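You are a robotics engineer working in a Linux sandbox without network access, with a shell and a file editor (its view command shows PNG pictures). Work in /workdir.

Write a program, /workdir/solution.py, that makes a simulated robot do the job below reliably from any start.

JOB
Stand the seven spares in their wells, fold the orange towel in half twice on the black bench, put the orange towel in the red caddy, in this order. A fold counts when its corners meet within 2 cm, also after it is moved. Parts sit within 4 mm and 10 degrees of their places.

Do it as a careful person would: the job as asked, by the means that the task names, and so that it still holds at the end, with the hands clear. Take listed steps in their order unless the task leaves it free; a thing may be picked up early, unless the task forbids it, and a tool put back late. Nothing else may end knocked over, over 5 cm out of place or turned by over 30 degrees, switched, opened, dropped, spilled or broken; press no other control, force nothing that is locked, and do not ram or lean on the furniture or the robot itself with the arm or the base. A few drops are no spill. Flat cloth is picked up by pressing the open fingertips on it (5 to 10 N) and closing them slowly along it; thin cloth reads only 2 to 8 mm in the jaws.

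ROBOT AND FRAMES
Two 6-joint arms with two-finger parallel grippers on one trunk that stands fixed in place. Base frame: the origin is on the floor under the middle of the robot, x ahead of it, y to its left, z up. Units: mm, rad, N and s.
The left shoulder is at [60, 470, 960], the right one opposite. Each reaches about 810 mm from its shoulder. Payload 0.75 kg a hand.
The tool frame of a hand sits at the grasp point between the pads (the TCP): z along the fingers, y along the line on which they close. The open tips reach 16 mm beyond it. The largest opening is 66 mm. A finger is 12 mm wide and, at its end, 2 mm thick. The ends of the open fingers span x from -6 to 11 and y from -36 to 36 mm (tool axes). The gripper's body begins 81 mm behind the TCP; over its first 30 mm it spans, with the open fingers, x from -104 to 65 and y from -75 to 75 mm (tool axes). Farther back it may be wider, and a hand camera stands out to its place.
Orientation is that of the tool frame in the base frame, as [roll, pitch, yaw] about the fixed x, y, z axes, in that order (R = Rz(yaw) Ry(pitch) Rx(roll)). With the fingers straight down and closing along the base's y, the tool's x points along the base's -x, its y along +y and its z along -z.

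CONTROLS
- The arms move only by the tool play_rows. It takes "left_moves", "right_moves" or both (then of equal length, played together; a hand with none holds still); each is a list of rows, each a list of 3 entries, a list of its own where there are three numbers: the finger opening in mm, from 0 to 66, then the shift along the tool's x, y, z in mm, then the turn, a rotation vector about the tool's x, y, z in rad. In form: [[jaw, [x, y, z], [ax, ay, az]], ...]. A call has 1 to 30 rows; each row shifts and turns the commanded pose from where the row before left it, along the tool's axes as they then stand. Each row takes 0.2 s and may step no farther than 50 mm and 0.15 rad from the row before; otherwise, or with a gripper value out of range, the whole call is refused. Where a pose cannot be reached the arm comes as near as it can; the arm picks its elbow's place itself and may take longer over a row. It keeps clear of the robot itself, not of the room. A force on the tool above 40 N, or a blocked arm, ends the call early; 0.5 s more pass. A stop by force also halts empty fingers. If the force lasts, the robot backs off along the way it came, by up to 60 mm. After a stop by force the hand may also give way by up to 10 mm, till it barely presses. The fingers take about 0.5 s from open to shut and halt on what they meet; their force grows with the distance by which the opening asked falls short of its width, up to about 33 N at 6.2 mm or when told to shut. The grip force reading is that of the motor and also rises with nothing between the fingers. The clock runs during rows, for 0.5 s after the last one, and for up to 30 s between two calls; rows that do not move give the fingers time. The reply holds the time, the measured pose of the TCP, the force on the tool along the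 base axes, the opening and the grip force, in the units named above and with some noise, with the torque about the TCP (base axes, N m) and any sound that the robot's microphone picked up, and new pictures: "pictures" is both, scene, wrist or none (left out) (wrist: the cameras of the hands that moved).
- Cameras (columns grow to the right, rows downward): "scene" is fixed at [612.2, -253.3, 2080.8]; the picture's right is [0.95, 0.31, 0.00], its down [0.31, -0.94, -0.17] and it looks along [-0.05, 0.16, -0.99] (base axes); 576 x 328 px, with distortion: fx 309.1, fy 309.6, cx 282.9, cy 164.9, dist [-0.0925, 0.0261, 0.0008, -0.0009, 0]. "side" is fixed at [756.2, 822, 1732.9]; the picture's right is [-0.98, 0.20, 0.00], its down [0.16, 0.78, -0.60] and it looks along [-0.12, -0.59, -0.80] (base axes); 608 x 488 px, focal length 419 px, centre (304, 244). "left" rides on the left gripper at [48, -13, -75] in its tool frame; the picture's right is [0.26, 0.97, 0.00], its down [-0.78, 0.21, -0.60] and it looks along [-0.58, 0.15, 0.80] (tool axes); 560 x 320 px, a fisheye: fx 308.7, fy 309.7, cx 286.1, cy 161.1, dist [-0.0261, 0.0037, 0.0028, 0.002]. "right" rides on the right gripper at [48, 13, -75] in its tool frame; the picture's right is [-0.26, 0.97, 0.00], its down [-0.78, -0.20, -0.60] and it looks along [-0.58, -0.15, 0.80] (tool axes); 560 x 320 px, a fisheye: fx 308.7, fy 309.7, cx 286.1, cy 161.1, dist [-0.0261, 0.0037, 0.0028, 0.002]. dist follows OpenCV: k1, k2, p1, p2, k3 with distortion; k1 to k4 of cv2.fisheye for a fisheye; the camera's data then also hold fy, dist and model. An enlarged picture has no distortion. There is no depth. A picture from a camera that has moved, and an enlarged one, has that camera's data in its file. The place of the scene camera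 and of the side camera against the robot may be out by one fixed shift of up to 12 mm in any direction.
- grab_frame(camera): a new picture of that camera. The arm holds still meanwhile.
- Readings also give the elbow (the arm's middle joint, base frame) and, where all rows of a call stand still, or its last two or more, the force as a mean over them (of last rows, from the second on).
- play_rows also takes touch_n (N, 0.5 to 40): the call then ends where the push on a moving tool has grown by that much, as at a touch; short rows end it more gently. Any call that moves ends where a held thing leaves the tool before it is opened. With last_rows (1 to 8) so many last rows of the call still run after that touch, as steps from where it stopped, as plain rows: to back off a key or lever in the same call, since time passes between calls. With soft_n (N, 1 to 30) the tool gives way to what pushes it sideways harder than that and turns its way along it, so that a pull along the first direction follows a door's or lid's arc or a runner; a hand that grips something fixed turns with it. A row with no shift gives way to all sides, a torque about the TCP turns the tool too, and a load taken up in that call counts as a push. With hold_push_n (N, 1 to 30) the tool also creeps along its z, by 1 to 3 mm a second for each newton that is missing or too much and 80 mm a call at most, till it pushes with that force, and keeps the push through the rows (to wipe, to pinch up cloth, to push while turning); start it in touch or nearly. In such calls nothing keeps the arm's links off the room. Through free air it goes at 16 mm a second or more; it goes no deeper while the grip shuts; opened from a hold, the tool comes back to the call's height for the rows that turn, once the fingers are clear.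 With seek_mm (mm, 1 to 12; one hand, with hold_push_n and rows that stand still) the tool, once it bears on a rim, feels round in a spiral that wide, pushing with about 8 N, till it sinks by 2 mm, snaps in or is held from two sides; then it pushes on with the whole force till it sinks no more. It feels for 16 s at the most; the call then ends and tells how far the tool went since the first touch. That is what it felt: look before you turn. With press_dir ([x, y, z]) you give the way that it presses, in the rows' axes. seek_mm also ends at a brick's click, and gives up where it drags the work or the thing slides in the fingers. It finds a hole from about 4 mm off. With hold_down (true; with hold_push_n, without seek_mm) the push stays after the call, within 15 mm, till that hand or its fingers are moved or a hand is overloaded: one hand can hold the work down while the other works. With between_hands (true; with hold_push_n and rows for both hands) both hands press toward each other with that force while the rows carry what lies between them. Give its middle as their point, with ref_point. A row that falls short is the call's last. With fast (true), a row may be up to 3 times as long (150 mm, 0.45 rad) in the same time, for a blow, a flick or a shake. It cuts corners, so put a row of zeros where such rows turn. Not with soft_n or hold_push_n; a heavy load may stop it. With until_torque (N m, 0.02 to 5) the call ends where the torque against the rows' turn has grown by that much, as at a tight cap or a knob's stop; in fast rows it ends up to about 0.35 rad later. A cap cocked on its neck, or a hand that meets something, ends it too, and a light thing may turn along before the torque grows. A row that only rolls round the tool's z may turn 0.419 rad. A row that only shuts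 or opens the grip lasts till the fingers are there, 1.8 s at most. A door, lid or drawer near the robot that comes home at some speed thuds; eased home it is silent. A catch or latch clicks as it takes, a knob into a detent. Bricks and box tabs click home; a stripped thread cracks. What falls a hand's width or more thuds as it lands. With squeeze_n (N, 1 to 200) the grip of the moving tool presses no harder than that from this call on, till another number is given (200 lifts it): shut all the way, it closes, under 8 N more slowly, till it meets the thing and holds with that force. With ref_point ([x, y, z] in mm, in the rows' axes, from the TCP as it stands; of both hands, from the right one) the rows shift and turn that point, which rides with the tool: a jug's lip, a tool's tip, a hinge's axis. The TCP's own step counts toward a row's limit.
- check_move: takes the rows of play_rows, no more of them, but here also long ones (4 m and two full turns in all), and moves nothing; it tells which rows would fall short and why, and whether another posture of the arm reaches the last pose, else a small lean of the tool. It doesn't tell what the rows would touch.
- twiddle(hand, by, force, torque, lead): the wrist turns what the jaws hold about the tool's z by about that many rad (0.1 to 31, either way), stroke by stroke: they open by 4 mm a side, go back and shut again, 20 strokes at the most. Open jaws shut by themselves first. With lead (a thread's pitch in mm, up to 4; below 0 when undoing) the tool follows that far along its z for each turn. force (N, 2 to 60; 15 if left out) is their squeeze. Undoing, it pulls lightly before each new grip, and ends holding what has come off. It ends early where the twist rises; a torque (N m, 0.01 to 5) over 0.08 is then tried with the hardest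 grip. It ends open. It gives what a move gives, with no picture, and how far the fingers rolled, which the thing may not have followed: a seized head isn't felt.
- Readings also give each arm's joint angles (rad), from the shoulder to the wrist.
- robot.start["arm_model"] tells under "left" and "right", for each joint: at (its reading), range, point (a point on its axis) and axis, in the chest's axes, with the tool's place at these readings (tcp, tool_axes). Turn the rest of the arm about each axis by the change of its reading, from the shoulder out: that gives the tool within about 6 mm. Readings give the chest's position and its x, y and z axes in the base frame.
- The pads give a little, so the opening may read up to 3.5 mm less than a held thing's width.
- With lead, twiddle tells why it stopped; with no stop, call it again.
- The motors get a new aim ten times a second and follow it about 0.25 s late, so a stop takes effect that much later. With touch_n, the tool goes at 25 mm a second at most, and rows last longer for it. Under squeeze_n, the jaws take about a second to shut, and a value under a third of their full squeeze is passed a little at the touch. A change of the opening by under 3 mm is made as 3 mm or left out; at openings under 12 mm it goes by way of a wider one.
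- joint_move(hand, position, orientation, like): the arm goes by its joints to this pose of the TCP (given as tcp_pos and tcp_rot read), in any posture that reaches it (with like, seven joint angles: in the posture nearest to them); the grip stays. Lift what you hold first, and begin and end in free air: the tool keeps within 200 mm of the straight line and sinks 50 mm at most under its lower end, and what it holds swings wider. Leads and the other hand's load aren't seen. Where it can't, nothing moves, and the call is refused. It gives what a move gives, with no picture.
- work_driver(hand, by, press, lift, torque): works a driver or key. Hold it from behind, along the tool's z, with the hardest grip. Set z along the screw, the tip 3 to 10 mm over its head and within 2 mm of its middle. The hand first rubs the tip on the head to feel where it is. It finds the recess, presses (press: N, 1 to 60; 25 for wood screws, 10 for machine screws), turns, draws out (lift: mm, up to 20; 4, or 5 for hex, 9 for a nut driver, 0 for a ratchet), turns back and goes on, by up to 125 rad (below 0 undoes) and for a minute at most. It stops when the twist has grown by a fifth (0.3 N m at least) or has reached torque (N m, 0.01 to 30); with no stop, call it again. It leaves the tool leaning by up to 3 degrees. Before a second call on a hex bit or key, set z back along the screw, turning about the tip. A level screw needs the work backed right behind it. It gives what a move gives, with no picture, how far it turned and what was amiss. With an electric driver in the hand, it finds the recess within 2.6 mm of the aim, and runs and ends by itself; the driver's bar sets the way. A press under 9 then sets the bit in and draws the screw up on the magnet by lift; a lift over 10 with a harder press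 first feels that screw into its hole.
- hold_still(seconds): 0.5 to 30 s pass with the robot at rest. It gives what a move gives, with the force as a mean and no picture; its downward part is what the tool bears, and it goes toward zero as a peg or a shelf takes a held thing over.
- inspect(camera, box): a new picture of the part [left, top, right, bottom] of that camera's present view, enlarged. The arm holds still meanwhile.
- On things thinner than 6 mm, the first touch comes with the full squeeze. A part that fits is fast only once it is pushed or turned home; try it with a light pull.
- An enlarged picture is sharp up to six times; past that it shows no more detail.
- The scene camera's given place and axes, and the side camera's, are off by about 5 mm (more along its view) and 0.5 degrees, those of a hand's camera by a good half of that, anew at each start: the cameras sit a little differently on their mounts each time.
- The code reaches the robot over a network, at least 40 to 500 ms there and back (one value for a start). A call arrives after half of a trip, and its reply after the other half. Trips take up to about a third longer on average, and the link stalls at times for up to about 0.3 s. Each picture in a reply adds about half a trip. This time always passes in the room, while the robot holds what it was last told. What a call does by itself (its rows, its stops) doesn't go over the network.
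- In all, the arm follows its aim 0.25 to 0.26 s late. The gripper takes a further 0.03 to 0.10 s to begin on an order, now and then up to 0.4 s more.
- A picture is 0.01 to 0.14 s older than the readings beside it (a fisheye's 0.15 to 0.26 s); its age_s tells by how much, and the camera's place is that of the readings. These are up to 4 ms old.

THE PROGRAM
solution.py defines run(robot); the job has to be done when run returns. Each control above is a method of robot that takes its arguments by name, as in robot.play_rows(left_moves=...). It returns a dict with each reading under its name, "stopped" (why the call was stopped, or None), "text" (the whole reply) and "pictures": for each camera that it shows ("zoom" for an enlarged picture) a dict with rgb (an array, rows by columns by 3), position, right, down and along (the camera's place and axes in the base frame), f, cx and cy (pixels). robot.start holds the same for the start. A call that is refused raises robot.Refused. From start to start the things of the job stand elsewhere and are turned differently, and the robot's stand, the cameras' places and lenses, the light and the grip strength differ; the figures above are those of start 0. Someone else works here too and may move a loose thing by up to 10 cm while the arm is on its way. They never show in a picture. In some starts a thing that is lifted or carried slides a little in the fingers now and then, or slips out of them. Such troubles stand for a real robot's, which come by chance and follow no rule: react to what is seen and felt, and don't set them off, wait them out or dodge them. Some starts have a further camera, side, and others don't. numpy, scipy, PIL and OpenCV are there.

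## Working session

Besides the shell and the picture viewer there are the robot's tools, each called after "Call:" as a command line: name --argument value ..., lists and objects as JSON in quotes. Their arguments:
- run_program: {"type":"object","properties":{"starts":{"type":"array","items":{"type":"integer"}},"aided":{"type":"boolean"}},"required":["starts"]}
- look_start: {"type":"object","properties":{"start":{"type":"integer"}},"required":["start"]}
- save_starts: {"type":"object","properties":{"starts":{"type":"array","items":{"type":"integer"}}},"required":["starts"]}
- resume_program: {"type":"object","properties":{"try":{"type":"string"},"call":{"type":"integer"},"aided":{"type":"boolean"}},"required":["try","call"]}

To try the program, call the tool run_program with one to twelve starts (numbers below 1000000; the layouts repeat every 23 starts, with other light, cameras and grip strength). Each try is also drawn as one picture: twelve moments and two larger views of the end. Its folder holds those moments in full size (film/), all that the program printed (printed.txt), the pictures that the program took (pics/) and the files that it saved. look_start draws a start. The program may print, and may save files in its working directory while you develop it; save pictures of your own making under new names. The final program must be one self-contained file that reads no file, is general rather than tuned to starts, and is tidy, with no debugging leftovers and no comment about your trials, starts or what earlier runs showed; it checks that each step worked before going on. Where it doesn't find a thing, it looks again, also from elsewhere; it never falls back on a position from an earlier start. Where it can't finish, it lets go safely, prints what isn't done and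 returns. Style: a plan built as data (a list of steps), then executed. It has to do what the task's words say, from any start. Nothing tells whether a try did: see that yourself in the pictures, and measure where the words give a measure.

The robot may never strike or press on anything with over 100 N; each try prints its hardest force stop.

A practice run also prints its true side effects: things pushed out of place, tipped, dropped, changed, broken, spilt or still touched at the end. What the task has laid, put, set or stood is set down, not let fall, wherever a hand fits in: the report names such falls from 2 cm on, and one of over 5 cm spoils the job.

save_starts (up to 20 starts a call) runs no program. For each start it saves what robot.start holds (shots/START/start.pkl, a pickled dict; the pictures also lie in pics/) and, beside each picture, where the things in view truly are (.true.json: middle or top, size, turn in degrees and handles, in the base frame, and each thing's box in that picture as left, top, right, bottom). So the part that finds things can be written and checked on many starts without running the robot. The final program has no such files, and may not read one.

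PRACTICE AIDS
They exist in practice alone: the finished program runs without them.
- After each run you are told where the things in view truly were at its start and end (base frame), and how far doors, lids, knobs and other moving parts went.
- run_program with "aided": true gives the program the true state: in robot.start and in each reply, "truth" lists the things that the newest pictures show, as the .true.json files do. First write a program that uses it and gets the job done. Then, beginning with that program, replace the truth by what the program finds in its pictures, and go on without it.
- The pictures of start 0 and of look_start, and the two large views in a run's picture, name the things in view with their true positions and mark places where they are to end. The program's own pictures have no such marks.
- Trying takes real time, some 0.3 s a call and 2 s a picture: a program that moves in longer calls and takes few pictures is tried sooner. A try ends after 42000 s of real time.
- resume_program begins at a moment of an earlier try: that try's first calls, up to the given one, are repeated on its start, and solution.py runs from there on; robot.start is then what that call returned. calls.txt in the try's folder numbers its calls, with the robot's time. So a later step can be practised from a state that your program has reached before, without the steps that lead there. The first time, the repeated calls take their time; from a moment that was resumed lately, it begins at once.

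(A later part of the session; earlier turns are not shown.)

```bash
cd /workdir && cat src/00_head.py src/10_geometry.py src/20_edges.py src/30_caddy.py
```

```text
import copy
import itertools
import math

import cv2
import numpy as np
from scipy import ndimage
from scipy.linalg import block_diag
from scipy.optimize import least_squares, linear_sum_assignment
from scipy.spatial.transform import Rotation

# ---------------------------------------------------------------- geometry

UP = np.array([0.0, 0.0, 1.0])


def turn(vector):
    """Rotation matrix of a rotation vector."""
    return cv2.Rodrigues(np.asarray(vector, float))[0]


def turn_of(matrix):
    """Rotation vector of a rotation matrix."""
    return Rotation.from_matrix(matrix).as_rotvec()


def about_z(angle):
    c, s = math.cos(angle), math.sin(angle)
    return np.array([[c, -s, 0.0], [s, c, 0.0], [0.0, 0.0, 1.0]])


def unit(v):
    v = np.asarray(v, float)
    return v / (np.linalg.norm(v, axis=-1, keepdims=True) + 1e-12)


def length(v):
    return float(np.linalg.norm(v))


def wrap(angle, period=2 * math.pi):
    return (angle + period / 2) % period - period / 2


def heading(v):
    return math.atan2(v[1], v[0])


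def level(angle):
    """Horizontal unit vector with this heading."""
    return np.array([math.cos(angle), math.sin(angle), 0.0])


def at_height(point, z):
    return np.array([point[0], point[1], z], float)


class Pose:
    """A rigid transform: position p in mm and rotation matrix R."""

    def __init__(self, p=(0, 0, 0), R=None):
        self.p = np.array(p, float)
        self.R = np.eye(3) if R is None else np.array(R, float)

    def __mul__(self, other):
        return Pose(self.R @ other.p + self.p, self.R @ other.R)

    def __call__(self, points):
        return np.asarray(points, float) @ self.R.T + self.p

    def inverse(self):
        return Pose(-self.R.T @ self.p, self.R.T)

    def shifted(self, by):
        return Pose(self.p + by, self.R)

    def nudged(self, six):
        """Shifted by six[:3] and turned about its own origin by six[3:], in the outer axes."""
        return Pose(self.p + six[:3], turn(six[3:]) @ self.R)

    def minus(self, other):
        """The nudge that takes the other pose to this one."""
        return np.concatenate([self.p - other.p, turn_of(self.R @ other.R.T)])

    def toward(self, other, part):
        return self.nudged(other.minus(self) * part)


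class View:
    """A picture with its lens and the pose of its camera."""

    def __init__(self, picture):
        self.rgb = np.ascontiguousarray(picture["rgb"])
        axes = np.column_stack([picture["right"], picture["down"], picture["along"]])
        self.pose = Pose(picture["position"], Rotation.from_matrix(axes).as_matrix())
        self.focal = np.array([picture["f"], picture.get("fy", picture["f"])], float)
        self.centre = np.array([picture["cx"], picture["cy"]], float) - 0.5
        self.model = picture.get("model")
        self.dist = np.array(picture.get("dist", np.zeros(5)), float)
        self.size = np.array(self.rgb.shape[1::-1])

    def lens(self, local):
        """Pixels of points given in the camera's axes."""
        x, y, z = np.moveaxis(np.asarray(local, float), -1, 0)
        k = self.dist
        if self.model == "fisheye":
            r = np.hypot(x, y) + 1e-9
            angle = np.arctan2(r, z)
            a2 = np.minimum(angle, 1.6) ** 2
            scale = angle * (1 + a2 * (k[0] + a2 * (k[1] + a2 * (k[2] + a2 * k[3])))) / r
            u, v = x * scale, y * scale
        else:
            z = np.maximum(z, 1e-3)
            u, v = x / z, y / z
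            if self.model:
                r2 = np.minimum(u * u + v * v, 4.0)
                scale = 1 + r2 * (k[0] + r2 * (k[1] + r2 * k[4]))
                u, v = (u * scale + 2 * k[2] * u * v + k[3] * (r2 + 2 * u * u),
                        v * scale + k[2] * (r2 + 2 * v * v) + 2 * k[3] * u * v)
        return np.stack([u, v], -1) * self.focal + self.centre

    def pixels(self, points):
        return self.lens((np.asarray(points, float) - self.pose.p) @ self.pose.R)

    def rays(self, pixels):
        flat = ((np.asarray(pixels, float) - self.centre) / self.focal).reshape(-1, 1, 2)
        if self.model == "fisheye":
            flat = cv2.fisheye.undistortPoints(flat, np.eye(3), self.dist[:4])
        elif self.model:
            flat = cv2.undistortPoints(flat, np.eye(3), self.dist)
        local = np.column_stack([flat.reshape(-1, 2), np.ones(len(flat))])
        return unit(local @ self.pose.R.T).reshape(np.shape(pixels)[:-1] + (3,))

    def on_plane(self, pixels, z):
        """Where the rays through these pixels meet the level plane at height z."""
        rays = self.rays(pixels)
        return self.pose.p + rays * ((z - self.pose.p[2]) / rays[..., 2:])

    def holds(self, pixels, margin=0):
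        return np.all((pixels >= margin) & (pixels <= self.size - 1 - margin), axis=-1)


def stitched(views):
    """One picture out of several enlarged ones from a camera that stands still."""
    whole = copy.copy(views[0])
    whole.focal = np.mean([view.focal for view in views], axis=0)
    corners = np.array([(corner - view.centre) / view.focal for view in views for corner in (0, view.size - 1)])
    whole.centre = -corners.min(axis=0) * whole.focal
    whole.size = np.ceil(np.ptp(corners, axis=0) * whole.focal).astype(int)
    total = np.zeros((*whole.size[::-1], 4), np.float32)
    for view in views:
        scale = whole.focal / view.focal
        weight = np.outer(*[np.minimum(np.arange(n), np.arange(n)[::-1]) for n in view.size[::-1]]) ** 2.0
        layer = np.dstack([view.rgb * weight[..., None], weight]).astype(np.float32)
        total += cv2.warpAffine(layer, np.column_stack([np.diag(scale), whole.centre - scale * view.centre]),
                                tuple(whole.size.tolist()))
    covered = total[..., 3:] > 0
    whole.rgb = np.where(covered, total[..., :3] / np.maximum(total[..., 3:], 1e-9), 0).round().astype(np.uint8)
    whole.hidden = cv2.dilate((~covered).astype(np.uint8), np.ones((13, 13)))
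    return whole


def sample(image, pixels):
    """Bilinear samples of an image at a 2-D array of pixels."""
    pixels = np.asarray(pixels, np.float32)
    return cv2.remap(image, pixels[..., 0], pixels[..., 1], cv2.INTER_LINEAR, borderMode=cv2.BORDER_REPLICATE)


# ---------------------------------------------------------------- fitting outlines to pictures

GAMMA = 1.8


def tones(view):
    """The picture as lightness and two colour contrasts, in nearly linear light."""
    if not hasattr(view, "tones"):
        r, g, b = np.moveaxis(((view.rgb.astype(np.float32) + 12) / 255) ** GAMMA, -1, 0)
        view.tones = cv2.GaussianBlur(np.dstack([(r + g + b) / 3, 0.8 * (r - g), 0.4 * (r + g) - 0.8 * b]), (0, 0), 0.7)
    return view.tones


def step_power(step, light):
    """How clearly a step in the tones stands out from the grain, from 0 to 1."""
    grey = 255 * light ** (1 / GAMMA)
    power = np.maximum(step * grey / (GAMMA * light) - 0.8, 0) * 100 / (grey + 30)
    return power / (power + 4.0)


def redness(rgb):
    """How much of each pixel is the caddy's red, from 0 to 1."""
    r, g, b = np.moveaxis(cv2.GaussianBlur(rgb, (0, 0), 0.8).astype(np.float32), -1, 0)
    return np.clip(((r - np.maximum(g, b) - 0.8 * np.maximum(g - b, 0)) / (r + 25) - 0.08) / 0.15, 0, 1)


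def in_sight(view, pixels, margin=3):
    """Which pixels lie in the picture and aren't hidden by the fingers."""
    ok = view.holds(pixels, margin)
    hidden = getattr(view, "hidden", None)
    if hidden is not None:
        at = np.clip(np.round(pixels), 0, view.size - 1).astype(int)
        ok &= hidden[at[..., 1], at[..., 0]] == 0
    return ok


def line_edge(a, b, step):
    a, b = np.asarray(a, float), np.asarray(b, float)
    n = max(1, int(round(length(b - a) / step)))
    return a + np.outer((np.arange(n) + 0.5) / n, b - a), np.tile(unit(b - a), (n, 1))


def ring_edge(centre, radius, step):
    a = np.linspace(0, 2 * math.pi, max(8, int(2 * math.pi * radius / step)), endpoint=False)
    return (centre + radius * np.column_stack([np.cos(a), np.sin(a), 0 * a]),
            np.column_stack([-np.sin(a), np.cos(a), 0 * a]))


def joined(edges):
    return tuple(np.concatenate(column) for column in zip(*edges))


class EdgeProbe:
    """The steps in a picture found across a model's projected edges."""

    CHOICES = 4

    def __init__(self, view, points, tangents, reach):
        pixels = view.pixels(points)
        along = unit(view.pixels(points + 0.2 * tangents) - pixels)
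        self.seen = in_sight(view, pixels)
        self.origin, self.normal = pixels, np.column_stack([-along[:, 1], along[:, 0]])
        offsets = np.arange(-reach - 1.5, reach + 1.6, 0.5)
        grid = pixels[:, None] + self.normal[:, None] * offsets[:, None]
        strips = [sample(tones(view), grid + along[:, None] * s) for s in (-1.5, 0.0, 1.5)]
        profile = sum(strips) / 3
        across = np.linalg.norm(profile[:, 2:] - profile[:, :-2], axis=-1)
        aslant = np.linalg.norm(strips[2] - strips[0], axis=-1)[:, 1:-1] / 3
        before, here, after = across[:, :-2], across[:, 1:-1], across[:, 2:]
        peak = (here >= before) & (here > after) & in_sight(view, grid[:, 2:-2])
        power = peak * step_power(here - 1.2 * aslant[:, 1:-1], profile[:, 2:-2, 0])
        best = np.argsort(-power, axis=1)[:, :self.CHOICES]
        fine = offsets[2:-2] + 0.25 * (after - before) / np.maximum(2 * here - before - after, 1e-6)
        self.offset = np.clip(np.take_along_axis(fine, best, 1), -reach - 1, reach + 1)
        self.power = np.take_along_axis(power, best, 1) * self.seen[:, None]

    def gaps(self, pixels):
        return np.sum((pixels - self.origin) * self.normal, axis=1)

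    def pull(self, pixels, blur):
        """For each point, the offset that the steps near it ask for, and how firmly."""
        weight = self.power * np.exp(-0.5 * ((self.offset - self.gaps(pixels)[:, None]) / blur) ** 2)
        best = np.argmax(weight, axis=1)[:, None]
        return np.take_along_axis(self.offset, best, 1)[:, 0], np.take_along_axis(weight, best, 1)[:, 0]


class Fit:
    """The pose that lays a model's edges on the steps in a picture.

    edges(eye) gives the model's points and tangents as seen from a place in the model's axes.
    freedom holds, column by column, one standard deviation of each nudge that the anchor may take.
    """

    PROBE = np.array([0.01, 0.01, 0.01, 1e-4, 1e-4, 1e-4])

    def __init__(self, view, edges, anchor, freedom, reaches=(8, 4, 2.5), guess=None):
        x = np.linalg.lstsq(freedom, (guess or anchor).minus(anchor), rcond=None)[0]
        for reach in reaches:
            pose = anchor.nudged(freedom @ x)
            points, tangents = edges(pose.inverse()(view.pose.p))
            probe = EdgeProbe(view, pose(points), tangents @ pose.R.T, reach)
            for blur in (reach * 0.6, reach * 0.4, reach * 0.3):
                pose = anchor.nudged(freedom @ x)
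                pixels = view.pixels(pose(points))
                goal, weight = probe.pull(pixels, blur)
                gap = probe.gaps(pixels)
                slope = np.column_stack([probe.gaps(view.pixels(pose.nudged(step)(points))) - gap
                                         for step in np.diag(self.PROBE)]) / self.PROBE
                firm = slope.T * weight / (2 * blur) ** 2
                self.firmness, self.push = firm @ slope, firm @ (goal - gap)
                normal = np.eye(len(x)) + freedom.T @ self.firmness @ freedom
                step = np.linalg.solve(normal, freedom.T @ self.push - x)
                x = x + step
        self.view, self.pose = view, anchor.nudged(freedom @ x)
        self.push = self.push - self.firmness @ freedom @ step
        self.share = float(probe.seen.mean())
        self.score = float(weight.sum() / max(probe.seen.sum(), 20))
        self.spread = freedom @ np.linalg.inv(normal) @ freedom.T
        self.strain = length(x)


def loose(x=0.0, y=0.0, z=0.0, tilt=0.0, spin=0.0):
    """Freedom for a Fit: standard deviations in mm and rad along the base axes."""
    sigma = np.array([x, y, z, tilt, tilt, spin])
    return np.diag(sigma)[:, sigma > 0]


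def best_nudge(view, image, points, weights, anchor, freedom, rounds=6, count=400):
    """Random search for the pose at which the weighted samples of an image at a model's points sum highest."""
    random = np.random.default_rng(0)
    arms, size = points @ anchor.R.T, freedom.shape[1]
    mean, root = np.zeros(size), 1.3 * np.eye(size)
    for _ in range(rounds):
        x = mean + random.standard_normal((count, size)) @ root.T
        x[0] = mean
        six = x @ freedom.T
        moved = anchor.p + six[:, None, :3] + arms @ Rotation.from_rotvec(six[:, 3:]).as_matrix().transpose(0, 2, 1)
        pixels = view.pixels(moved)
        score = (sample(image, pixels) * in_sight(view, pixels)) @ weights - 0.002 * np.sum(x * x, axis=1)
        elite = x[np.argsort(-score)[:count // 12]]
        mean, root = elite.mean(axis=0), np.linalg.cholesky(1.3 * np.cov(elite.T) + 1e-6 * np.eye(size))
    return anchor.nudged(freedom @ mean)


# ---------------------------------------------------------------- the caddy
# Its axes: origin on the bench under its middle, x along the row of wells toward the widest, y toward that row.

CADDY_HALF = np.array([170.0, 150.0])
CADDY_FLOOR, RACK_TOP, CADDY_RIM, RIM_RADIUS = 4.0, 25.0, 30.0, 1.25
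RACK_EDGE, WELL_ROW = 75.0, 110.5
WELLS = {  # place along the row, then the half width or the half sides
    "lamp carton": (-141.0, (12.0, 12.0)),
    "sealant stick": (-97.0, (14.0,)),
    "anode rod": (-54.0, (12.0,)),
    "drain valve": (-9.0, (15.0,)),
    "thermostat carton": (38.0, (14.0, 23.0)),
    "descaler bottle": (85.0, (18.0,)),
    "grease pot": (138.0, (22.0,)),
}
CORNER_SIGNS = np.array([[1, 1], [-1, 1], [-1, -1], [1, -1]], float)


def well_mouth(name):
    return np.array([WELLS[name][0], WELL_ROW, RACK_TOP])


def well_edges(name, step=3.5):
    mouth, half = well_mouth(name), WELLS[name][1]
    if len(half) == 1:
        return ring_edge(mouth, half[0], step)
    corners = mouth + np.column_stack([CORNER_SIGNS * half, np.zeros(4)])
    return joined([line_edge(corners[i - 1], corners[i], step) for i in range(4)])


def caddy_edges(eye):
    """The wells' mouths, the rack's edge and the outline of the rim."""
    edges = [well_edges(name) for name in WELLS]
    edges.append(line_edge([-158, RACK_EDGE, RACK_TOP], [158, RACK_EDGE, RACK_TOP], 8))
    corners = np.column_stack([CORNER_SIGNS * (CADDY_HALF - RIM_RADIUS), np.full(4, CADDY_RIM - RIM_RADIUS)])
    for i in range(4):
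        a, b = corners[i - 1], corners[i]
        points, tangents = line_edge(a + 14 * unit(b - a), b - 14 * unit(b - a), 8)
        outward = np.cross(tangents[0], UP)
        aside = unit(np.cross(tangents, eye - points)) * RIM_RADIUS
        if (eye - a) @ outward < 0:
            edges.append((points + aside, tangents))
        by_rack = points[:, 1] > RACK_EDGE + 6
        edges.append(((points - aside)[by_rack], tangents[by_rack]))
    return joined(edges)


def caddy_patches(eye):
    """Points on both sides of the borders of the caddy's red, with weights: positive on the red."""
    patches = []

    def add(a, b, weight):
        points = line_edge(a, b, 16)[0]
        patches.append((points, np.full(len(points), weight)))

    for gap in (4, 14):
        for i in range(4):
            a, b = CORNER_SIGNS[i - 1], CORNER_SIGNS[i]
            outward = (a + b) / 2
            near = (eye[:2] - a * CADDY_HALF) @ outward > 0
            add(*[at_height(c * CADDY_HALF + gap * outward, 0 if near else CADDY_RIM) for c in (a, b)], -1.0)
            if outward[1] <= 0:
                ends = [np.minimum(c * (CADDY_HALF - gap), [np.inf, RACK_EDGE - 30]) for c in (a, b)]
                add(*[at_height(end, CADDY_RIM) for end in ends], 1.0)
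        for y, z, weight in ((RACK_EDGE + gap, RACK_TOP, -1.0),
                             (RACK_EDGE - gap, CADDY_FLOOR if eye[1] < RACK_EDGE else RACK_TOP, 1.0)):
            add([-160, y, z], [160, y, z], weight)
    points, weights = joined(patches)
    return points, weights / len(weights)


def fit_caddy(view, anchor, freedom):
    """The best fit of the caddy within this freedom; the row of wells repeats, so shifts along it are tried."""
    best = Fit(view, caddy_edges, anchor, freedom, (8, 4, 2.5, 2))
    if best.score < 0.6 or length(freedom[:3]) > 12:
        patches = caddy_patches(anchor.inverse()(view.pose.p))
        rough = best_nudge(view, redness(view.rgb) * 2 - 1, *patches, anchor, freedom)
        for shift in (0, -7, 7, -14, 14):
            fit = Fit(view, caddy_edges, anchor, freedom, (12, 8, 5, 3, 2), rough * Pose([shift, 0, 0]))
            best = max(best, fit, key=lambda f: f.score)
        best = max(best, Fit(view, caddy_edges, anchor, freedom, (12, 8, 5, 3, 2), best.pose), key=lambda f: f.score)
    return best


def spot_caddy(view):
    """Rough poses of the caddy in an overview, best first; its apparent size gives its height."""
    red = redness(view.rgb)
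    count, labels, stats, _ = cv2.connectedComponentsWithStats(
        cv2.morphologyEx((red > 0.5).astype(np.uint8), cv2.MORPH_OPEN, np.ones((5, 5))))
    tray = (2 * CADDY_HALF[0], CADDY_HALF[1] + RACK_EDGE)
    found = []
    for label in 1 + np.argsort(-stats[1:, cv2.CC_STAT_AREA])[:4]:
        spots = view.on_plane(np.argwhere(labels == label)[:, ::-1], view.pose.p[2] - 1000)
        middle, sides, angle = cv2.minAreaRect(spots[:, :2].astype(np.float32))
        if min(sides) < 60:
            continue
        along = math.radians(angle + 90 * (sides[0] < sides[1]))
        centre = view.pose.p + (at_height(middle, view.pose.p[2] - 1000) - view.pose.p) * tray[0] / max(sides)
        for flip in (0, math.pi):
            guess = Pose(centre, about_z(along + flip)) * Pose([0, CADDY_HALF[1] - tray[1] / 2, -CADDY_RIM])
            found.append(fit_caddy(view, guess, loose(25, 25, 60, spin=0.05)))
    return [fit.pose for fit in sorted(found, key=lambda f: -f.score)]
```

```bash
cd /workdir && cat src/35_spares.py src/37_spotting.py src/38_cloth.py src/40_fingers.py
```

```text
# ---------------------------------------------------------------- the spares
# A spare's axes: origin in the middle of its foot, z toward its top.

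COLOURS = ("blue", "green", "red", "yellow", "pale", "grey")


class Shape:
    """A spare's looks: edges to fit, and surface spots with their colours."""

    clearness = 1.0  # how much of its edges a picture shows

    def middle(self, pose):
        return pose(UP * self.height / 2)

    def rests(self, stances):
        """Its poses on a level surface in these stances, turned every way that looks different."""
        poses = []
        for stance in stances:
            period = self.period(stance)
            count = max(1, int(round(period / math.radians(10 if stance == "lying" else 15))))
            poses += [Pose(R=about_z(period * i / count)) * pose for pose in self.stances[stance] for i in range(count)]
        return poses

    def facing(self, points, eye):
        """Which surface points the shape itself doesn't hide from the eye."""
        ray = points[:, None] + unit(eye - points)[:, None] * np.array([1, 2, 4, 7, 10, 14, 19, 25, 33, 44.0])[:, None]
        return ~self.inside(ray).any(axis=1)

    def edges(self, eye):
        points, tangents = joined([self.creases] + self.flanks(eye))
        shown = self.facing(points, eye)
        return points[shown], tangents[shown]

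    def patches(self, eye):
        """The spots in sight, their colours and their shares of the outline's area."""
        points, areas, colours = self.spots
        share = np.maximum(np.sum(areas * unit(eye - points), axis=1), 0) * self.facing(points, eye)
        return points[share > 0], colours[share > 0], share[share > 0] / share.sum()

    def lying(self, roll, lift):
        return Pose([-self.height / 2, 0, lift], turn([0, math.pi / 2, 0]) @ about_z(roll))


class Turned(Shape):
    """A round spare. Each band is (low z, high z, low radius, high radius, colour of its side, colour of its top)."""

    round = True

    def __init__(self, grip_height, *bands, clearness=1.0):
        self.bands, self.grip_height, self.clearness = bands, grip_height, clearness
        self.height, self.radius = bands[-1][1], max(band[2] for band in bands)
        self.half = np.full(2, self.radius)
        rings = {(z, r) for low, high, r0, r1, _, _ in bands for z, r in ((low, r0), (high, r1))}
        self.creases = joined([ring_edge([0, 0, z], r, 3.0) for z, r in sorted(rings)])
        spots = []
        for (low, high, r0, r1, side, top), above in zip(bands, [band[2] for band in bands[1:]] + [0]):
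            spots += self.band_spots((r0, low), (r1, high), side)
            if top:
                spots += self.band_spots((r1, high), (above, high), top)
        self.spots = joined(spots + self.band_spots((0, 0), (bands[0][2], 0), bands[0][4]))
        self.stances = {"standing": [Pose()], "lying": [self.lying(0, self.radius)],
                        "upside down": [Pose([0, 0, self.height], turn([0, math.pi, 0]))]}

    def period(self, stance):
        return 2 * math.pi if stance == "lying" else 0.0

    @staticmethod
    def band_spots(start, end, colour):
        spots = []
        profile, _ = line_edge(start, end, 6)
        dr, dz = np.subtract(end, start) / len(profile)
        for r, z in profile:
            points, tangents = ring_edge([0, 0, z], r, 7)
            areas = (np.cross(tangents, UP) * dz - UP * dr) * 2 * math.pi * r / len(points)
            spots.append((points, areas, np.full(len(points), COLOURS.index(colour))))
        return spots

    def inside(self, points):
        radius = np.interp(points[..., 2], [z for band in self.bands for z in band[:2]],
                           [r for band in self.bands for r in band[2:4]], 0, 0)
        return np.hypot(points[..., 0], points[..., 1]) < radius - 0.15

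    def flanks(self, eye):
        lines, away = [], max(length(eye[:2]), 1e-6)
        for low, high, r0, r1, _, _ in self.bands:
            cosine = (r0 + (r1 - r0) * (eye[2] - low) / (high - low)) / away
            if abs(cosine) < 0.9:
                for side in (-1, 1):
                    out = level(heading(eye) + side * math.acos(cosine))
                    lines.append(line_edge(out * r0 + UP * low, out * r1 + UP * high, 3.0 * length(eye) / away))
        return lines


class Carton(Shape):
    """A box-shaped spare of one colour."""

    round = False

    def __init__(self, grip_height, sides, height, colour):
        self.half, self.height, self.grip_height = np.array(sides) / 2, height, grip_height
        self.radius = length(self.half)
        foot = np.column_stack([CORNER_SIGNS * self.half, np.zeros(4)])
        top = foot + UP * height
        self.creases = joined([line_edge(a, b, 3.0) for i in range(4)
                               for a, b in ((foot[i - 1], foot[i]), (top[i - 1], top[i]), (foot[i], top[i]))])
        faces = [(foot[i - 1], foot[i] - foot[i - 1], UP * height) for i in range(4)]
        faces += [(top[2], top[3] - top[2], top[1] - top[2]), (foot[2], foot[1] - foot[2], foot[3] - foot[2])]
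        grid = np.array(list(itertools.product((0.12, 0.37, 0.63, 0.88), repeat=2)))
        self.spots = joined([(corner + grid @ [a, b], np.tile(np.cross(a, b) / 16, (16, 1)),
                              np.full(16, COLOURS.index(colour))) for corner, a, b in faces])
        self.stances = {"standing": [Pose()], "upside down": [],
                        "lying": [self.lying(0, self.half[0]), self.lying(math.pi / 2, self.half[1])][:len(set(sides))]}

    def period(self, stance):
        return math.pi / 2 if stance == "standing" and self.half[0] == self.half[1] else math.pi

    def inside(self, points):
        return np.all(np.abs(points - UP * self.height / 2) < np.append(self.half, self.height / 2) - 0.05, axis=-1)

    def flanks(self, eye):
        return []


SPARES = {
    "grease pot": Turned(40, (1, 37, 20, 20, "grey", None), (37, 46.8, 21, 21, "blue", "blue")),
    "descaler bottle": Turned(48, (1, 23, 17, 17, "grey", None), (23, 49, 17, 17, "green", None),
                              (49, 55.5, 17, 17, "grey", None), (55.5, 70, 17, 9, "pale", None),
                              (70, 82.8, 10.3, 10.3, "green", "green")),
    "thermostat carton": Carton(48, (26, 44), 70, "yellow"),
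    "drain valve": Turned(42, (1, 26, 14, 14, "yellow", None), (26, 38, 15.2, 15.2, "yellow", "yellow"),
                          (38, 48, 3, 3, "yellow", None), (48, 54.5, 15, 15, "red", "red"), clearness=0.7),
    "anode rod": Turned(54, (1, 83.5, 11, 11, "grey", "pale"), (83.5, 96, 3, 3, "grey", "pale"), clearness=0.9),
    "sealant stick": Turned(46, (1, 52, 13, 13, "red", None), (52, 71, 12.5, 12.5, "grey", "grey")),
    "lamp carton": Carton(42, (22, 22), 55, "blue"),
}


# ---------------------------------------------------------------- spotting the spares in pictures

HUES = {"blue": (218, 35), "green": (150, 45), "red": (0, 26), "yellow": (48, 24)}  # middle and reach, degrees
DIRECTIONS = 8
OVERHEAD_RANGE = 1400.0
LIKELY = 0.28  # likeness from which a spare counts as recognised


def ramp(x, low, high):
    return np.clip((x - low) / (high - low), 0, 1)


def balanced(view):
    """The picture scaled, channel by channel, so that the bench's grey is 1."""
    rgb = cv2.GaussianBlur(view.rgb, (0, 0), 0.8).astype(np.float32)
    some = rgb[::5, ::5].reshape(-1, 3)
    some = np.vstack([some[(some.min(axis=1) > 35) & (some.max(axis=1) < 235)], [100, 100, 100]])
    casts, cast = np.log(some / some.mean(axis=1, keepdims=True)), np.zeros(3)
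    for within in (0.25, 0.12):
        distance = np.linalg.norm(casts - cast, axis=1)
        greys = distance <= max(within, distance.min())
        cast = np.median(casts[greys], axis=0)
    return rgb / (np.exp(cast) * np.median(some[greys])).astype(np.float32)


def rarity(view):
    """For each pixel, how far its colour is too rare in the picture to be that of the towel or the caddy."""
    bins = tuple(np.moveaxis(cv2.GaussianBlur(view.rgb, (0, 0), 1.5) // 8, -1, 0))
    counts = np.bincount(np.ravel_multi_index(bins, (32,) * 3).ravel(), minlength=32 ** 3).reshape((32,) * 3)
    area = 27 * ndimage.uniform_filter(counts.astype(float), 3) * (OVERHEAD_RANGE / view.focal[0]) ** 2
    return 1 - 0.7 * ramp(area, 2500, 5000).astype(np.float32)[bins]


def colour_maps(view):
    """For each of COLOURS, how well each pixel agrees with it; glare half agrees with all."""
    if not hasattr(view, "colours"):
        hue, saturation, value = np.moveaxis(cv2.cvtColor(balanced(view), cv2.COLOR_RGB2HSV), -1, 0)
        saturation = saturation * value / (value + 0.12)
        grey, bright = ramp(saturation, 0.45, 0.2), ramp(value, 1.1, 1.6)
        rare = np.where((saturation > 0.33) & (value > 0.9), rarity(view), 1) if view.source[0] == "scene" else 1
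        maps = {"grey": grey, "pale": grey * (0.5 + 0.5 * bright)}
        for colour, (middle, reach) in HUES.items():
            agrees = ramp(np.abs(wrap(hue - middle, 360)), reach, reach / 2) * ramp(saturation, 0.06, 0.2)
            maps[colour] = np.maximum(agrees * rare, 0.6 * ramp(saturation, 0.25, 0.12) * bright)
        view.colours = np.array([maps[colour] for colour in COLOURS])
    return view.colours


def edge_maps(view, slack):
    """For each direction, how strong an edge runs that way within slack pixels of each pixel."""
    known = vars(view).setdefault("edges", {})
    if slack not in known:
        picture = tones(view)
        dx, dy = (cv2.Sobel(picture, -1, *order) / 4 for order in ((1, 0), (0, 1)))
        xx, yy, xy = (np.sum(a * b, axis=2) for a, b in ((dx, dx), (dy, dy), (dx, dy)))
        power = step_power(np.sqrt(np.hypot(xx - yy, 2 * xy)), picture[..., 0])
        double = np.arctan2(-2 * xy, yy - xx)
        disc = cv2.getStructuringElement(cv2.MORPH_ELLIPSE, (2 * slack + 1, 2 * slack + 1))
        known[slack] = np.array([cv2.dilate(power * ramp(np.cos(double - 2 * math.pi * i / DIRECTIONS), 0.55, 0.9), disc)
                                 for i in range(DIRECTIONS)])
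    return known[slack]


def looked_up(view, maps, layers, pixels):
    """The maps' values at these pixels, and which of the pixels are in sight."""
    at = np.clip(np.round(pixels), 0, view.size - 1).astype(int)
    seen = in_sight(view, pixels)
    return maps[layers, at[..., 1], at[..., 0]] * seen, seen


def colour_match(view, shape, pose, shifts=np.zeros((1, 3))):
    """How well the picture shows each of a spare's colours in its place, for each shift of its pose."""
    points, colours, shares = shape.patches(pose.inverse()(view.pose.p))
    agrees, seen = looked_up(view, colour_maps(view), colours, view.pixels(pose(points) + shifts[:, None]))
    parts = (colours[:, None] == np.unique(colours)) * shares[:, None]
    areas = seen @ parts + 1e-9
    weights = np.sqrt(areas)
    return np.exp(np.sum(weights * np.log(0.05 + agrees @ parts / areas), axis=1) / weights.sum(axis=1))


def edge_match(view, maps, shape, pose, shifts):
    """How well the picture shows a spare's edges, for each shift of its pose."""
    points, tangents = (column[::2] for column in shape.edges(pose.inverse()(view.pose.p)))
    along = view.pixels(pose(points + tangents)) - view.pixels(pose(points))
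    layers = np.round(np.arctan2(along[:, 1], along[:, 0]) * DIRECTIONS / math.pi).astype(int) % DIRECTIONS
    power, seen = looked_up(view, maps, layers, view.pixels(pose(points) + shifts[:, None]))
    return power.sum(axis=1) / np.maximum(seen.sum(axis=1), 0.7 * len(points))


def fit_spare(view, name, anchor, freedom):
    """The best fit of a spare near where it is expected, with its likeness by edges and colours."""
    shape, scale = SPARES[name], view.focal[0] / length(anchor.p - view.pose.p)
    reaches = [reach for reach in (24, 14, 8, 5) if reach < 2 * scale * length(freedom[:2])] + [4, 2.5]
    fit = Fit(view, shape.edges, anchor, freedom, reaches)
    fit.colour = float(colour_match(view, shape, fit.pose)[0])
    fit.likeness = fit.score * fit.colour * min(fit.share / 0.6, 1) / shape.clearness
    return fit


def spot_spare(view, name, places, stances, count=4):
    """The best fits of a spare that rests in one of these stances on any of these places, best first."""
    shape, found = SPARES[name], []
    pixels = view.pixels(places + 25 * UP)
    places, pixels = places[view.holds(pixels)], pixels[view.holds(pixels)]
    if len(places) == 0:
        return []
    far = float(np.median(np.linalg.norm(places - view.pose.p, axis=1)))
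    slack = int(np.clip(round(1.6 * view.focal[0] / far), 1, 5))
    maps = edge_maps(view, slack)
    busy = cv2.blur(np.sort(maps[:, ::3, ::3], axis=0)[-1] ** 2, (9 * slack, 9 * slack))
    places = places[busy[(pixels[:, 1] / 3).astype(int), (pixels[:, 0] / 3).astype(int)] > 0.06]
    cells = np.floor(places[:, :2] / min(far / 6, 100)) @ [1, 1000]
    for cell in np.unique(cells):
        middle = places[cells == cell].mean(axis=0)
        shifts = places[cells == cell] - middle
        for rest in shape.rests(stances):
            pose = rest.shifted(middle)
            scores = edge_match(view, maps, shape, pose, shifts)
            best = np.argsort(-scores)[:12]
            if scores[best[0]] > 0.3:
                scores = scores[best] * colour_match(view, shape, pose, shifts[best])
                found.append((scores.max(), pose.shifted(shifts[best[np.argmax(scores)]])))
    fits = []
    for _, pose in sorted(found, key=lambda f: -f[0]):
        if sum(length(shape.middle(pose) - shape.middle(fit.pose)) < 20 for fit in fits) < 2:
            freedom = carried(pose.p - shape.middle(pose)) @ loose(2.5, 2.5, 1.5, 0.02, 0.1)
            fits.append(fit_spare(view, name, pose, freedom))
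            if len(fits) == 2 * count:
                break
    return sorted(fits, key=lambda fit: -fit.likeness)


# ---------------------------------------------------------------- the bench and the towel in pictures

BENCH_SIZE = np.array([680.0, 1180.0])
TOWEL_LENGTH, TOWEL_WIDTH = 400.0, 250.0
STRIPE_FROM_END = 50.0


class Plan:
    """A level grid of points, to see a picture as if from straight above."""

    def __init__(self, frame, half, step):
        self.frame, self.step, self.low = frame, step, -np.array(half, float)
        x, y = np.meshgrid(*[np.arange(-h, h + step / 2, step) for h in half])
        self.points = frame(np.dstack([x, y, 0 * x]))

    def of(self, view, image):
        pixels = view.pixels(self.points)
        return (sample(image, pixels).T * in_sight(view, pixels, 1).T).T

    def place(self, cells):
        cells = np.reshape(cells, (-1, 2))
        return self.frame(np.column_stack([cells * self.step + self.low, np.zeros(len(cells))]))

    def at(self, image, points):
        return sample(image, (self.frame.inverse()(points)[None, :, :2] - self.low) / self.step)[0]

    def disc(self, radius):
        size = 2 * int(radius / self.step) + 1
        return cv2.getStructuringElement(cv2.MORPH_ELLIPSE, (size, size))


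class Outline:
    """Four corners, counterclockwise from the near right one; the long sides are the near and the far one."""

    def __init__(self, corners):
        self.corners = np.array(corners, float)
        self.middle = self.corners.mean(axis=0)
        a, b, c, d = self.corners
        self.along = unit(c + d - a - b)
        self.across = np.cross(self.along, UP)
        self.length = float((c + d - a - b) @ self.along / 2)
        self.widths = np.array([b - a, c - d]) @ self.across

    @classmethod
    def rectangle(cls, frame, size):
        return cls(frame(np.column_stack([-CORNER_SIGNS * size / 2, np.zeros(4)])))

    @classmethod
    def around(cls, points, away):
        """The least rectangle round the points, with its near side opposite to the direction away."""
        middle, sides, angle = cv2.minAreaRect(points[:, :2].astype(np.float32))
        across = level(math.radians(angle + 90 * (sides[0] > sides[1])))
        frame = Pose(at_height(middle, points[0, 2]), about_z(heading(across * np.sign(across @ away))))
        return cls.rectangle(frame, sorted(sides))

    def sides(self):
        return zip(self.corners, np.roll(self.corners, -1, axis=0))

    def depth(self, points):
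        """How far inside the points lie; negative outside."""
        inward = np.cross(UP, unit(np.roll(self.corners, -1, axis=0) - self.corners))
        return np.min(np.asarray(points) @ inward.T - np.sum(self.corners * inward, axis=1), axis=-1)


def largest_blob(mask):
    _, labels, stats, _ = cv2.connectedComponentsWithStats(mask.astype(np.uint8), connectivity=4)
    return labels == 1 + (np.argmax(stats[1:, cv2.CC_STAT_AREA]) if len(stats) > 1 else 0)


def orangeness(view):
    """How much of each pixel is the towel's orange, from 0 to 1."""
    if not hasattr(view, "orange"):
        r, g, b = np.moveaxis(balanced(view) + 0.12, -1, 0)
        hue = (g - b) / np.maximum(r - b, 1e-3)
        glaring = view.rgb[..., 0] > 235
        view.orange = ramp((g - b) / g, 0.06, 0.2) * ramp(hue, 0.22, 0.34) * np.maximum(ramp(hue, 0.9, 0.75), glaring)
    return view.orange


def spot_bench(view, caddy):
    """The bench's top: the rectangle of its size, with the caddy on it, whose sides lie best on edges."""
    light = np.log(view.rgb.mean(axis=2, dtype=np.float32) + 20)
    best = (-np.inf, None)
    for angle in np.radians(np.arange(-25, 25.1, 0.5)):
        plan = Plan(caddy * Pose(R=about_z(angle)), BENCH_SIZE - CADDY_HALF, 5.0)
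        picture, total, middle = plan.of(view, light), 0, []
        for flat, size, low in zip((picture, picture.T), BENCH_SIZE, plan.low):
            steps = np.clip((flat[:, 2:] - flat[:, :-2]) * (flat[:, 2:] * flat[:, :-2] > 0), -0.2, 0.2).sum(axis=0)
            span = int(size / plan.step)
            score = steps[:-span] - 0.5 * ndimage.minimum_filter1d(steps, 7)[span:]
            total += score.max()
            middle.append(low + (np.argmax(score) + 1) * plan.step + size / 2)
        best = max(best, (total, plan.frame * Pose([*middle, 0])), key=lambda b: b[0])
    return Outline.rectangle(best[1], BENCH_SIZE)


def cloth_side(view, start, end, thickness, reach):
    """The towel's border near the line from start to end, with the cloth to its left: its two ends, or None."""
    along, middle = unit(end - start), (start + end) / 2
    outward = np.cross(along, UP)
    height = thickness if (view.pose.p - middle) @ outward < 0 else min(thickness / 3, 5)
    plan = Plan(Pose(middle + UP * height, about_z(heading(outward))), (reach + 4, length(end - start) / 2), 0.5)
    orange = cv2.blur(plan.of(view, 2 * orangeness(view) - 1), (1, 5))[::4]
    sums = np.cumsum(orange, axis=1)
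    step = (2 * sums[:, 8:-8] - sums[:, :-16] - sums[:, 16:]) / 16
    clear = step.max(axis=1) > 0.62
    stations, offsets = np.linspace(0, 1, len(step))[clear], np.argmax(step, axis=1)[clear] * 0.5 - reach
    if clear.mean() < 0.25:
        return None
    line = np.array([0, np.median(offsets)])
    for width in (8, 4, 2, 2):
        line = np.polyfit(stations, offsets, 1, w=1 / (1 + ((offsets - np.polyval(line, stations)) / width) ** 2))
    return start + outward * line[1], end + outward * line.sum()


def crossing(first, second):
    (a, b), (c, d) = first, second
    return a + (b - a) * np.cross(c - a, d - c)[2] / np.cross(b - a, d - c)[2]


def spot_towel(view, bench):
    """The outline of the towel, open or folded, in an overview; None if there is none."""
    plan = Plan(Pose(bench.middle + 5 * UP, about_z(heading(bench.across))), BENCH_SIZE / 2 + 20, 2.0)
    orange = plan.of(view, orangeness(view) * (balanced(view)[..., 0] > 1.15)) > 0.5
    solid = cv2.morphologyEx(cv2.medianBlur(orange.astype(np.uint8), 5), cv2.MORPH_CLOSE, plan.disc(16))
    body = largest_blob(cv2.morphologyEx(solid, cv2.MORPH_OPEN, plan.disc(40)))
    if not solid[body].all():
        return None
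    rough = Outline.around(plan.place(np.argwhere(body)[:, ::-1]) - 5 * UP, bench.across + 0.3 * bench.along)
    outline = rough
    for reach in (45, 12):
        sides = [(a + 10 * unit(b - a), b - 10 * unit(b - a)) for a, b in outline.sides()]
        sides = [cloth_side(view, *side, 4e5 / (rough.length * rough.widths[0]), reach) or side for side in sides]
        outline = Outline([crossing(sides[i - 1], sides[i]) for i in range(4)])
    inside = outline.depth(plan.points)
    cloth = largest_blob(solid)
    outline.misfit = float(np.sum(cloth & (inside < -6)) + np.sum(~cloth & (inside > 6))) * plan.step ** 2
    return outline


def roughness(view, towel, points):
    """How much the shading tells of wrinkles round these points of the open towel."""
    plan = Plan(Pose(towel.middle + 4 * UP, about_z(heading(towel.across))), (150, 225), 2.0)
    plain = cv2.erode((plan.of(view, orangeness(view)) > 0.9).astype(np.float32), plan.disc(6))
    light = plan.of(view, np.log(view.rgb[..., :2].mean(axis=2, dtype=np.float32) + 10))
    fine, broad = (cv2.GaussianBlur(light * plain, (0, 0), blur) / (cv2.GaussianBlur(plain, (0, 0), blur) + 1e-6)
                   for blur in (2, 7))
    shade = cv2.GaussianBlur(np.abs(fine - broad) * plain, (0, 0), 3)
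    return plan.at(cv2.GaussianBlur(cv2.dilate(shade, plan.disc(24)), (0, 0), 4), points) / np.percentile(shade, 99.5)


# ---------------------------------------------------------------- the gripper's shape

FINGER_SECTIONS = np.array([  # z, least x, greatest x, thickness; tool axes
    [16.5, -5, 5, 2], [2, -6, 10, 6], [-13, -8, 14.5, 11], [-28, -10, 18.5, 17],
    [-43, -12, 23, 23], [-49, -13, 29, 24], [-57, -14, 31, 24], [-66, -15, 28, 24], [-81, -17, 28, 24]])


def finger_shade(view, camera, width, margin):
    """Mask of the pixels that the fingers hide; camera is the camera's pose in the tool's axes."""
    mask, to_camera = np.zeros(view.rgb.shape[:2], np.uint8), camera.inverse()
    for side in (-1, 1):
        rings = [[(x, side * (width / 2 + y), z) for x in (low, high) for y in (0, thick)]
                 for z, low, high, thick in FINGER_SECTIONS]
        for near, far in zip(rings, rings[1:]):
            pixels = np.clip(view.lens(to_camera(near + far)), -8000, 8000)
            cv2.fillConvexPoly(mask, cv2.convexHull(np.round(pixels).astype(np.int32)), 1)
    size = 2 * int(round(margin * view.focal[0] / 100)) + 1
    return cv2.dilate(mask, cv2.getStructuringElement(cv2.MORPH_ELLIPSE, (size, size)))


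def hand_boxes(jaw):
    """The fingers, the gripper's body, its camera and the wrist, as least and greatest corners in the tool's axes."""
    boxes = [((-104, -75, -115), (65, 75, -81)), ((25, -35, -90), (66, 35, -62)), ((-70, -70, -270), (70, 70, -115))]
    sections = np.column_stack([np.interp(np.arange(0, 8.1, 0.5), np.arange(9), column) for column in FINGER_SECTIONS.T])
    for near, far in zip(sections, sections[1:]):
        _, low, high, thick = (near + far) / 2
        for y in (jaw / 2, -jaw / 2 - thick):
            boxes.append(((low, y, far[0]), (high, y + thick, near[0])))
    return np.array(boxes, float)


def box_corners(boxes):
    return np.concatenate([boxes[:, pick, [0, 1, 2]] for pick in itertools.product((0, 1), repeat=3)])


def box_gap(boxes, points):
    """The least distance of these points from the boxes; negative where one is inside."""
    if len(points) == 0:
        return np.inf
    beyond = np.maximum(boxes[:, 0] - points[:, None], points[:, None] - boxes[:, 1])
    return float(np.min(np.linalg.norm(np.maximum(beyond, 0), axis=2) + np.minimum(beyond.max(axis=2), 0)))
```

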